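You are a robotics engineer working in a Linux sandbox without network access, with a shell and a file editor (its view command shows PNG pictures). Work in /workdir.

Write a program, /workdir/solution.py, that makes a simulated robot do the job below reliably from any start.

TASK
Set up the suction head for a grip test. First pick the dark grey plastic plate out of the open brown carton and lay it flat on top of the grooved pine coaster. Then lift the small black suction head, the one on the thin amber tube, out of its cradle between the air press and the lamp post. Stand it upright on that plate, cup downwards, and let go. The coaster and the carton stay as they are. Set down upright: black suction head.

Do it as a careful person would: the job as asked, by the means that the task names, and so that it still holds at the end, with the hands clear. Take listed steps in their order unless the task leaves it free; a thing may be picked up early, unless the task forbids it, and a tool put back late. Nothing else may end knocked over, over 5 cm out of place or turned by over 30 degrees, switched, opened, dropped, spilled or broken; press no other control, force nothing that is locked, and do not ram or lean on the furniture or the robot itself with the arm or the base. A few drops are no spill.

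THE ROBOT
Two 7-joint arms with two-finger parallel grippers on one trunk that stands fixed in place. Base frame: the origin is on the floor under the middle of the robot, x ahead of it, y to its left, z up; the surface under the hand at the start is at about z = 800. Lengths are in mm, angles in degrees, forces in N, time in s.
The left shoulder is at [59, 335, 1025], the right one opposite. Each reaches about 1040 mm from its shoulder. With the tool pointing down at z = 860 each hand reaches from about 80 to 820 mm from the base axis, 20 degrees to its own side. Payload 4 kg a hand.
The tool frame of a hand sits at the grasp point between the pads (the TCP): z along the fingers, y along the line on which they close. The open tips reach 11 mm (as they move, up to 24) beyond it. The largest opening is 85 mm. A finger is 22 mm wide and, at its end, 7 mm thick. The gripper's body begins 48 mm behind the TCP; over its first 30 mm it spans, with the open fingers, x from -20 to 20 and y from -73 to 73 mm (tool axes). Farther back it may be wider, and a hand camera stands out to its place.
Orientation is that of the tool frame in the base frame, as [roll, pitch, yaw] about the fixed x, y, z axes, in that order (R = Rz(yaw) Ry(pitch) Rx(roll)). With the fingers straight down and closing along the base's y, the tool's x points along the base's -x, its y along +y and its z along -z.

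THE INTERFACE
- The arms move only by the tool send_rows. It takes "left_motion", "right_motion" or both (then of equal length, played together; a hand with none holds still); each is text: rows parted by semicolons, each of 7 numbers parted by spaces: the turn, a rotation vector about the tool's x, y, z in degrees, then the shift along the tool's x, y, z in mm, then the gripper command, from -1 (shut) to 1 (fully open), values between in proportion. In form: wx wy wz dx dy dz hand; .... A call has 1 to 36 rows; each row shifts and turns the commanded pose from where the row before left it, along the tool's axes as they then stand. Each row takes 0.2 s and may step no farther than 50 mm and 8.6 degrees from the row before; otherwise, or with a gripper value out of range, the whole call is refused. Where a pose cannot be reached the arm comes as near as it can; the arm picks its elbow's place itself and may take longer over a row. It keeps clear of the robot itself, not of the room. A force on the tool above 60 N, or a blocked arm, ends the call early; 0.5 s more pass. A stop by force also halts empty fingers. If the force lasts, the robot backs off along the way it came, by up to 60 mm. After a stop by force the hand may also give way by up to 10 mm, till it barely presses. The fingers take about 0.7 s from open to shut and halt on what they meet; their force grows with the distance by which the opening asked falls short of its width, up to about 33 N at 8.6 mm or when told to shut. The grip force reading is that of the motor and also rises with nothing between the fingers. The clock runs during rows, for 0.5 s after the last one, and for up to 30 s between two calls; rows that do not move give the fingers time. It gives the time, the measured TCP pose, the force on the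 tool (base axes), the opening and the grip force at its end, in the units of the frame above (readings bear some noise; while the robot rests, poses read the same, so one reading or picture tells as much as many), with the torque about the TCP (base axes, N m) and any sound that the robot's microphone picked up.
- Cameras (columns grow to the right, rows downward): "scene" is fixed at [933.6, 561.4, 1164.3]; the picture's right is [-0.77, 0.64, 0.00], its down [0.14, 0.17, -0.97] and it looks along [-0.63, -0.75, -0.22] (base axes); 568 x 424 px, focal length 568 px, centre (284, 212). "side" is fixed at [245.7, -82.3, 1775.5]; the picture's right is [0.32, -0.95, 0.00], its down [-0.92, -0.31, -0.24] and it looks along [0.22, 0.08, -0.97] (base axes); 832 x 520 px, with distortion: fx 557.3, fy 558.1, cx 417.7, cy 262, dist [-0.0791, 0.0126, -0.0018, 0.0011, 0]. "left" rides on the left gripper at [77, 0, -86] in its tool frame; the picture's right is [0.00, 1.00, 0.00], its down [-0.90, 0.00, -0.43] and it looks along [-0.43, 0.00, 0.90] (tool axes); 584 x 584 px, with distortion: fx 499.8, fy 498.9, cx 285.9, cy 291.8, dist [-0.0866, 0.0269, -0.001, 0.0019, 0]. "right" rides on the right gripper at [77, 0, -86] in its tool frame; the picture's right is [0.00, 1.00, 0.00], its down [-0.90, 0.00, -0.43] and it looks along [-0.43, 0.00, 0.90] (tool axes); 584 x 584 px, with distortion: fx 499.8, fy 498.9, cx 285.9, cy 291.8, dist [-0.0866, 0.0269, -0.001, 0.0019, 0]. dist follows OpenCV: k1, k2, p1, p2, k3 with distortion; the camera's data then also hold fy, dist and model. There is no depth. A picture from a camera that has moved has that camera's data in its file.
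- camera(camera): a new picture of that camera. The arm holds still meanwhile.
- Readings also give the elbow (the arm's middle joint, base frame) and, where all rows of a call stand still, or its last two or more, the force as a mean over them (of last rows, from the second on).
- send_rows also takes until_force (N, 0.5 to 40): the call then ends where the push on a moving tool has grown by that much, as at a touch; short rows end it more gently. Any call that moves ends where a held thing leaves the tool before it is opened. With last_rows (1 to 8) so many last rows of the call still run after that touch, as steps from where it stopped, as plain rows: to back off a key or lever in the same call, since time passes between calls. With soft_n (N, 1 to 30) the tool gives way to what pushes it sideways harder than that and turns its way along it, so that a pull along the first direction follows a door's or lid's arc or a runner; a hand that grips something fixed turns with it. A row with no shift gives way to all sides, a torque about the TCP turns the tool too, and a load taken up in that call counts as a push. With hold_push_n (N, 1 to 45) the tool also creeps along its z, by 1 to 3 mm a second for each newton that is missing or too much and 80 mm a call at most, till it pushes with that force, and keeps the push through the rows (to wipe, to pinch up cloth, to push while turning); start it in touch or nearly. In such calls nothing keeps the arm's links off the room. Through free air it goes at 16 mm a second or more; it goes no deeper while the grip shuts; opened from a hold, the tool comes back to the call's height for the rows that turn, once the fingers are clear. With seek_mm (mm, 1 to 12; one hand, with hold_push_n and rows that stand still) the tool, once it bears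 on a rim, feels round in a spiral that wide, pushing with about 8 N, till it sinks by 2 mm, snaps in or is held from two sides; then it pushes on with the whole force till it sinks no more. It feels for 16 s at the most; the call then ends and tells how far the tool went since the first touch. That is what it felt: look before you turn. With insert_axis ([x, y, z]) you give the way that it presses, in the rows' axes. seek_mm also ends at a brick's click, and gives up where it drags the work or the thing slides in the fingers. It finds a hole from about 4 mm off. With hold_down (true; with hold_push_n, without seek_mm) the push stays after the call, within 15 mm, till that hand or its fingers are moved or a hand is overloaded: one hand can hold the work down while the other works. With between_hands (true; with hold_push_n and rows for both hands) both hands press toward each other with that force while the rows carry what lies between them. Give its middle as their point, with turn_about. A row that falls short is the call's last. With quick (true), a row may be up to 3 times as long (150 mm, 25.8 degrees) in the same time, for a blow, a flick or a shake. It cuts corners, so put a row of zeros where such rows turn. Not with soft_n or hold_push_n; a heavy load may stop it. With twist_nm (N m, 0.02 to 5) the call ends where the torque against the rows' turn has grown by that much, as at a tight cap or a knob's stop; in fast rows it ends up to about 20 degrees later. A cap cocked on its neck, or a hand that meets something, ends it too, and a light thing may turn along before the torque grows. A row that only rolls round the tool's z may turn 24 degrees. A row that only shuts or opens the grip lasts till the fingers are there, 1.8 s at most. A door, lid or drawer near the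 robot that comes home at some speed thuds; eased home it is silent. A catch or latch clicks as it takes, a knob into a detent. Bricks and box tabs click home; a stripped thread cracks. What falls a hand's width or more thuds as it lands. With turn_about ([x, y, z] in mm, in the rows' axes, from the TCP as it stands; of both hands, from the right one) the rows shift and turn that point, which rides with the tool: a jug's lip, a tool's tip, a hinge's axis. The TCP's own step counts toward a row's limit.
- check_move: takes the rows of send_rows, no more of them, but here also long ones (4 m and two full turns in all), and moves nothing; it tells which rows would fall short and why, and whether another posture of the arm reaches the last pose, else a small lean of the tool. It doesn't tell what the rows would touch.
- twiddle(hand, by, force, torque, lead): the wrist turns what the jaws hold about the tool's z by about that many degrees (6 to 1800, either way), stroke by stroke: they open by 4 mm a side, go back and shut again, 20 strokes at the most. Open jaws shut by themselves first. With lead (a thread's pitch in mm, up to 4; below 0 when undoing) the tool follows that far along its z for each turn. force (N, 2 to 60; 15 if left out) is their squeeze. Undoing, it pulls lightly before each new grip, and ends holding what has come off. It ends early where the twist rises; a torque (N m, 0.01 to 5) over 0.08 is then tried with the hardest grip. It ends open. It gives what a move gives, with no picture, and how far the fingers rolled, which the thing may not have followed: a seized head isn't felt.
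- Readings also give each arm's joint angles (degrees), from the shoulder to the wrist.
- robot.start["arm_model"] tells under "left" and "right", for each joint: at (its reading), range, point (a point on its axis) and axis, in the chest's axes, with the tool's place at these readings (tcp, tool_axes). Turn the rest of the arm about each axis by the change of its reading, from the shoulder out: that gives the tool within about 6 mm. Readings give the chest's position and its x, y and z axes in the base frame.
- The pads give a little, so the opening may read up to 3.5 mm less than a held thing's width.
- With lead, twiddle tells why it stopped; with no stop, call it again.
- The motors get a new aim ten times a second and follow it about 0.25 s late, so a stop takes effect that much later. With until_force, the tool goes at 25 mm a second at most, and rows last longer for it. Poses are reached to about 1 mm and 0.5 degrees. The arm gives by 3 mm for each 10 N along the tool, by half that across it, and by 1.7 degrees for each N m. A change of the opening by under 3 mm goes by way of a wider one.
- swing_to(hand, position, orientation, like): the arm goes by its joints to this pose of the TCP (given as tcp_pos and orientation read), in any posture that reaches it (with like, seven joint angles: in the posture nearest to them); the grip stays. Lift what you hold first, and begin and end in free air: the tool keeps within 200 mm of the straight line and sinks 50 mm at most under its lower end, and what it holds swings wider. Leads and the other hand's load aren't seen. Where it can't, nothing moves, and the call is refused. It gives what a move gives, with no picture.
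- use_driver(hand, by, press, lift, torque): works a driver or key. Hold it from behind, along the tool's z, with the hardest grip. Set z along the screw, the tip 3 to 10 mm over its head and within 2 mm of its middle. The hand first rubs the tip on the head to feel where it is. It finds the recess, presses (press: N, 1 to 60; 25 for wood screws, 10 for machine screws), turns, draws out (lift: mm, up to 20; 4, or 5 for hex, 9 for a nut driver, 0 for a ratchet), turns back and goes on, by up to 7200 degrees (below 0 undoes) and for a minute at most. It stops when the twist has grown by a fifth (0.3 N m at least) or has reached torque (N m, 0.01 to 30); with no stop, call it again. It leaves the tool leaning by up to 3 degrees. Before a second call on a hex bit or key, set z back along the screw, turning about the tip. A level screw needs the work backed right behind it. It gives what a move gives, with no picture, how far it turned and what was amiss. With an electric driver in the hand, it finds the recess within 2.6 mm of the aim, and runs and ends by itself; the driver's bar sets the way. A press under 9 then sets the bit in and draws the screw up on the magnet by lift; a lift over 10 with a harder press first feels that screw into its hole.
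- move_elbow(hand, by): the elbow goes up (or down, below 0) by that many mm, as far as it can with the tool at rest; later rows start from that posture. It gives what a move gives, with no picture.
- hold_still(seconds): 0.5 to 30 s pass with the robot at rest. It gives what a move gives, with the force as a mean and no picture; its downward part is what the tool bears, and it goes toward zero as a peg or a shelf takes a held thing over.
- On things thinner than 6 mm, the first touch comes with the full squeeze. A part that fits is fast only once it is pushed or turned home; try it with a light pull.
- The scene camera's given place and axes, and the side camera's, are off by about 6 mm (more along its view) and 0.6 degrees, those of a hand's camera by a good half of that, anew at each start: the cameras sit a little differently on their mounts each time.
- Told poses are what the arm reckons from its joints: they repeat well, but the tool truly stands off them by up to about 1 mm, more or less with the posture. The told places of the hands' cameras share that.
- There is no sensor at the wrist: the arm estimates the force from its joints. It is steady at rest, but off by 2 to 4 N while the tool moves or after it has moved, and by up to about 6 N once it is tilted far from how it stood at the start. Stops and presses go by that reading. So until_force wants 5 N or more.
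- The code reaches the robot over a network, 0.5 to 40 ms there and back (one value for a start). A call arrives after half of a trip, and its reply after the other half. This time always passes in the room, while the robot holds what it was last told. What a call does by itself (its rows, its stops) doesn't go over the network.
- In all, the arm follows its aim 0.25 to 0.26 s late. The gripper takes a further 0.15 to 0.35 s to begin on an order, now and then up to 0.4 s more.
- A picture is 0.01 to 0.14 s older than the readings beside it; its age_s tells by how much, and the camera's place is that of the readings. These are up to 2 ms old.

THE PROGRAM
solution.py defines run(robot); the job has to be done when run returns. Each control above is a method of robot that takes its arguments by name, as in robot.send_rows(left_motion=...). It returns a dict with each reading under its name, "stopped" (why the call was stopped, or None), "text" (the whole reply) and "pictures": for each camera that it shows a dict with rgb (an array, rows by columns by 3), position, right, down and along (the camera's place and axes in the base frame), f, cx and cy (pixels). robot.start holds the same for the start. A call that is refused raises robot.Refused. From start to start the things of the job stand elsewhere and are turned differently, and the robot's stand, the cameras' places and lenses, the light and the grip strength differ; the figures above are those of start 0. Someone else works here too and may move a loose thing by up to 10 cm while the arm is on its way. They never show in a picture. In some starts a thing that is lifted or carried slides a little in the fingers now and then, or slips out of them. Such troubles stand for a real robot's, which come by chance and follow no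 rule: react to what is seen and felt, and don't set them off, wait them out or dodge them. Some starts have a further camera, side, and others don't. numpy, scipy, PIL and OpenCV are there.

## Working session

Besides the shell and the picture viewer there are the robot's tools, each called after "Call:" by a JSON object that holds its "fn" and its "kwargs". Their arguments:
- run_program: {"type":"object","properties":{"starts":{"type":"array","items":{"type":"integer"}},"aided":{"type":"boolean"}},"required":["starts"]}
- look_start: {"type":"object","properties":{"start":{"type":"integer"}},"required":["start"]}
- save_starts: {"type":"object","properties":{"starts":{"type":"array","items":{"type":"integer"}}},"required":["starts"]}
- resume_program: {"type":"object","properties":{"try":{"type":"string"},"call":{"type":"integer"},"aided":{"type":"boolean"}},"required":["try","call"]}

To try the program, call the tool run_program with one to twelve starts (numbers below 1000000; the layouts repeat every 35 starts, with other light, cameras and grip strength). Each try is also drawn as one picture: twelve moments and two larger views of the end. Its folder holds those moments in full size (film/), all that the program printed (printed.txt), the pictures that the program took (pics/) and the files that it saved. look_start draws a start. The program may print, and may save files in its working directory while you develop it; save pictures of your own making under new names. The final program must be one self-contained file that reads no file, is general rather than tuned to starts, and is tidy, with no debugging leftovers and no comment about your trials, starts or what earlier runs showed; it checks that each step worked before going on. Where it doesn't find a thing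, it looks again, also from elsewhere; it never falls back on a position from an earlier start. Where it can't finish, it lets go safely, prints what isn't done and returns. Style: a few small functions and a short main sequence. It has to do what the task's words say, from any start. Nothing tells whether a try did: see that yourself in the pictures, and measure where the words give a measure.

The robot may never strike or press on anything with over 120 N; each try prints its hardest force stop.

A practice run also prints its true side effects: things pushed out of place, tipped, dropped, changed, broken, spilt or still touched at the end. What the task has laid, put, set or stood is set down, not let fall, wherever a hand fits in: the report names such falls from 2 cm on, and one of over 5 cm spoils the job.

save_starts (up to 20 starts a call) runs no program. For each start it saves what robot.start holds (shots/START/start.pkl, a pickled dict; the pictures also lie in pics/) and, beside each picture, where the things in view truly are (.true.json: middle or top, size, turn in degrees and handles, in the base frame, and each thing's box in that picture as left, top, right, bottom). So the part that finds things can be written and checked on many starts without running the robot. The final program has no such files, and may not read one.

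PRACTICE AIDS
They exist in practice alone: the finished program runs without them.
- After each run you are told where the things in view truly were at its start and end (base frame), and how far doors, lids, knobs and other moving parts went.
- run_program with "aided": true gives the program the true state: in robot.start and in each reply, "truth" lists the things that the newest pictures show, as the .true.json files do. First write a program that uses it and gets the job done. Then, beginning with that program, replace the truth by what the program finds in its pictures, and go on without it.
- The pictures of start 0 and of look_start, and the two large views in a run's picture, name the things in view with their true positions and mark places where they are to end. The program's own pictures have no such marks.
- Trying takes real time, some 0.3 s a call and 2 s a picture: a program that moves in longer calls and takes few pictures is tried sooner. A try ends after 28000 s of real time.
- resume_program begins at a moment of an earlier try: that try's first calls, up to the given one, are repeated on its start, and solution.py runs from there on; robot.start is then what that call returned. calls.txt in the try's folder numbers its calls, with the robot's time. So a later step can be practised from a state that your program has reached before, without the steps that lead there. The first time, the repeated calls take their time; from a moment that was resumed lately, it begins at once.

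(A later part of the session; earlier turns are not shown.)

View /workdir/final18.png

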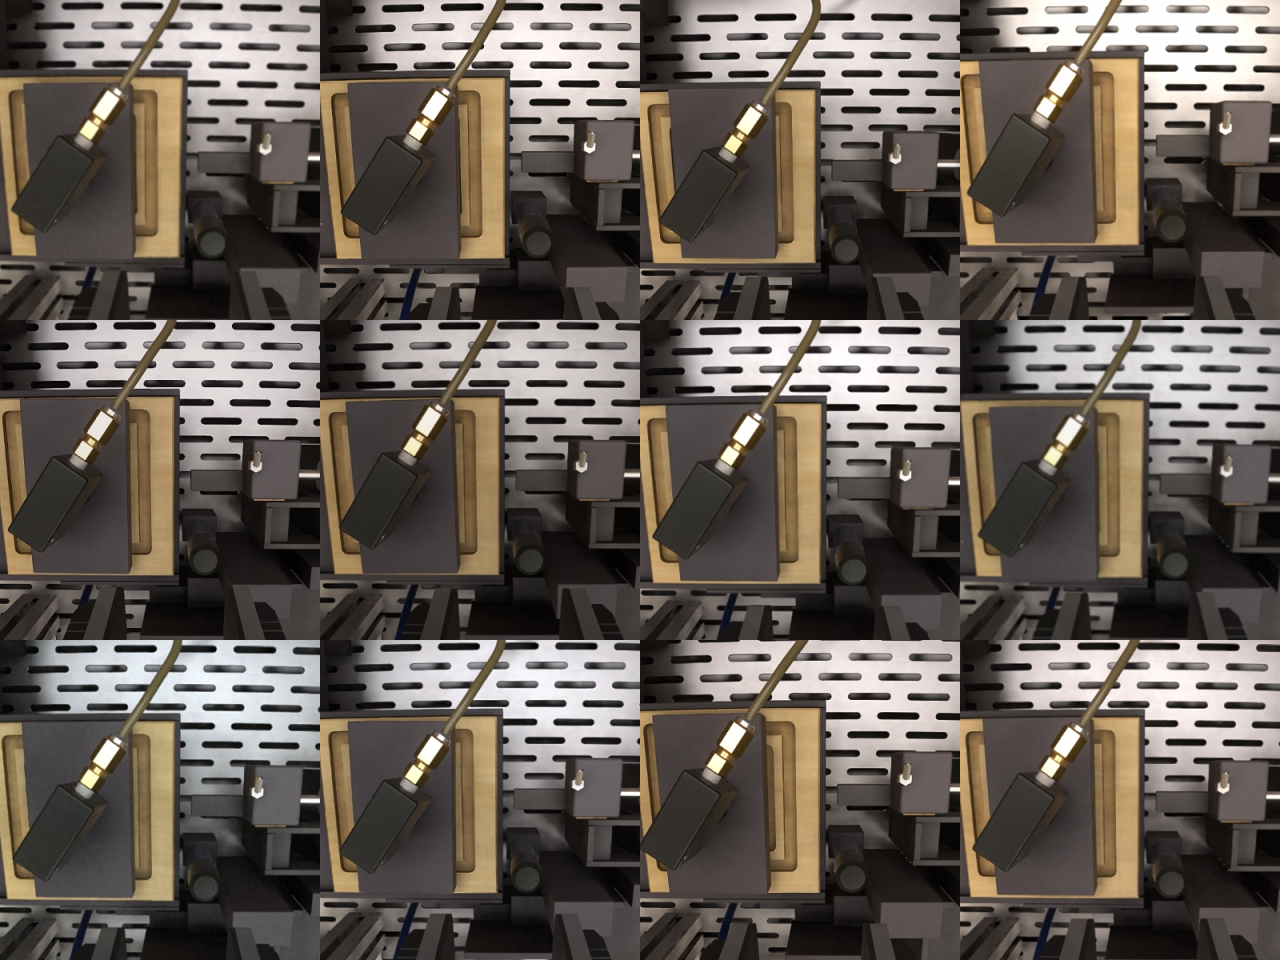

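View /workdir/runs/018_start222/film.png

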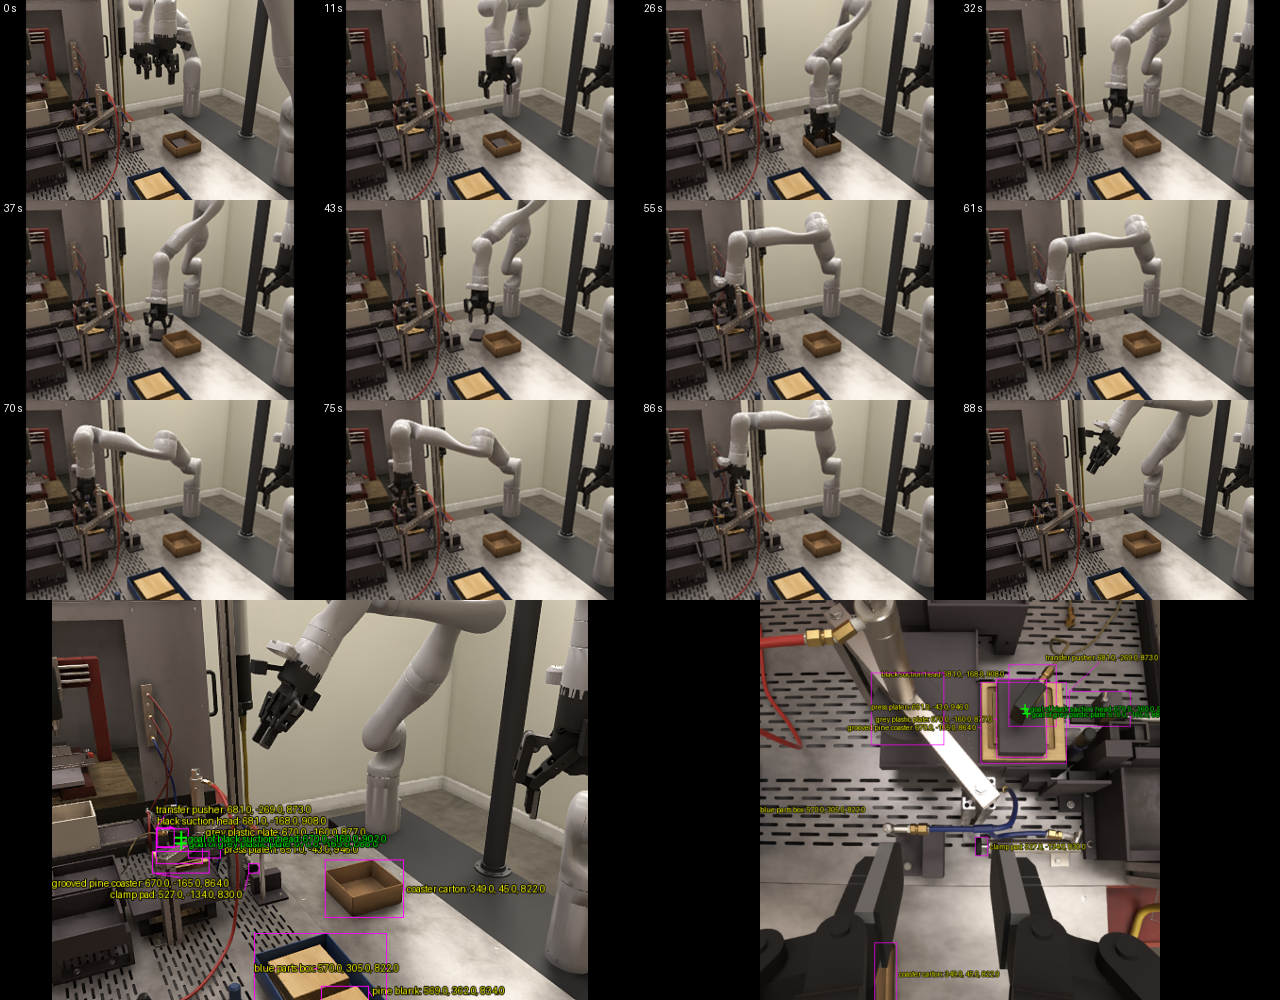

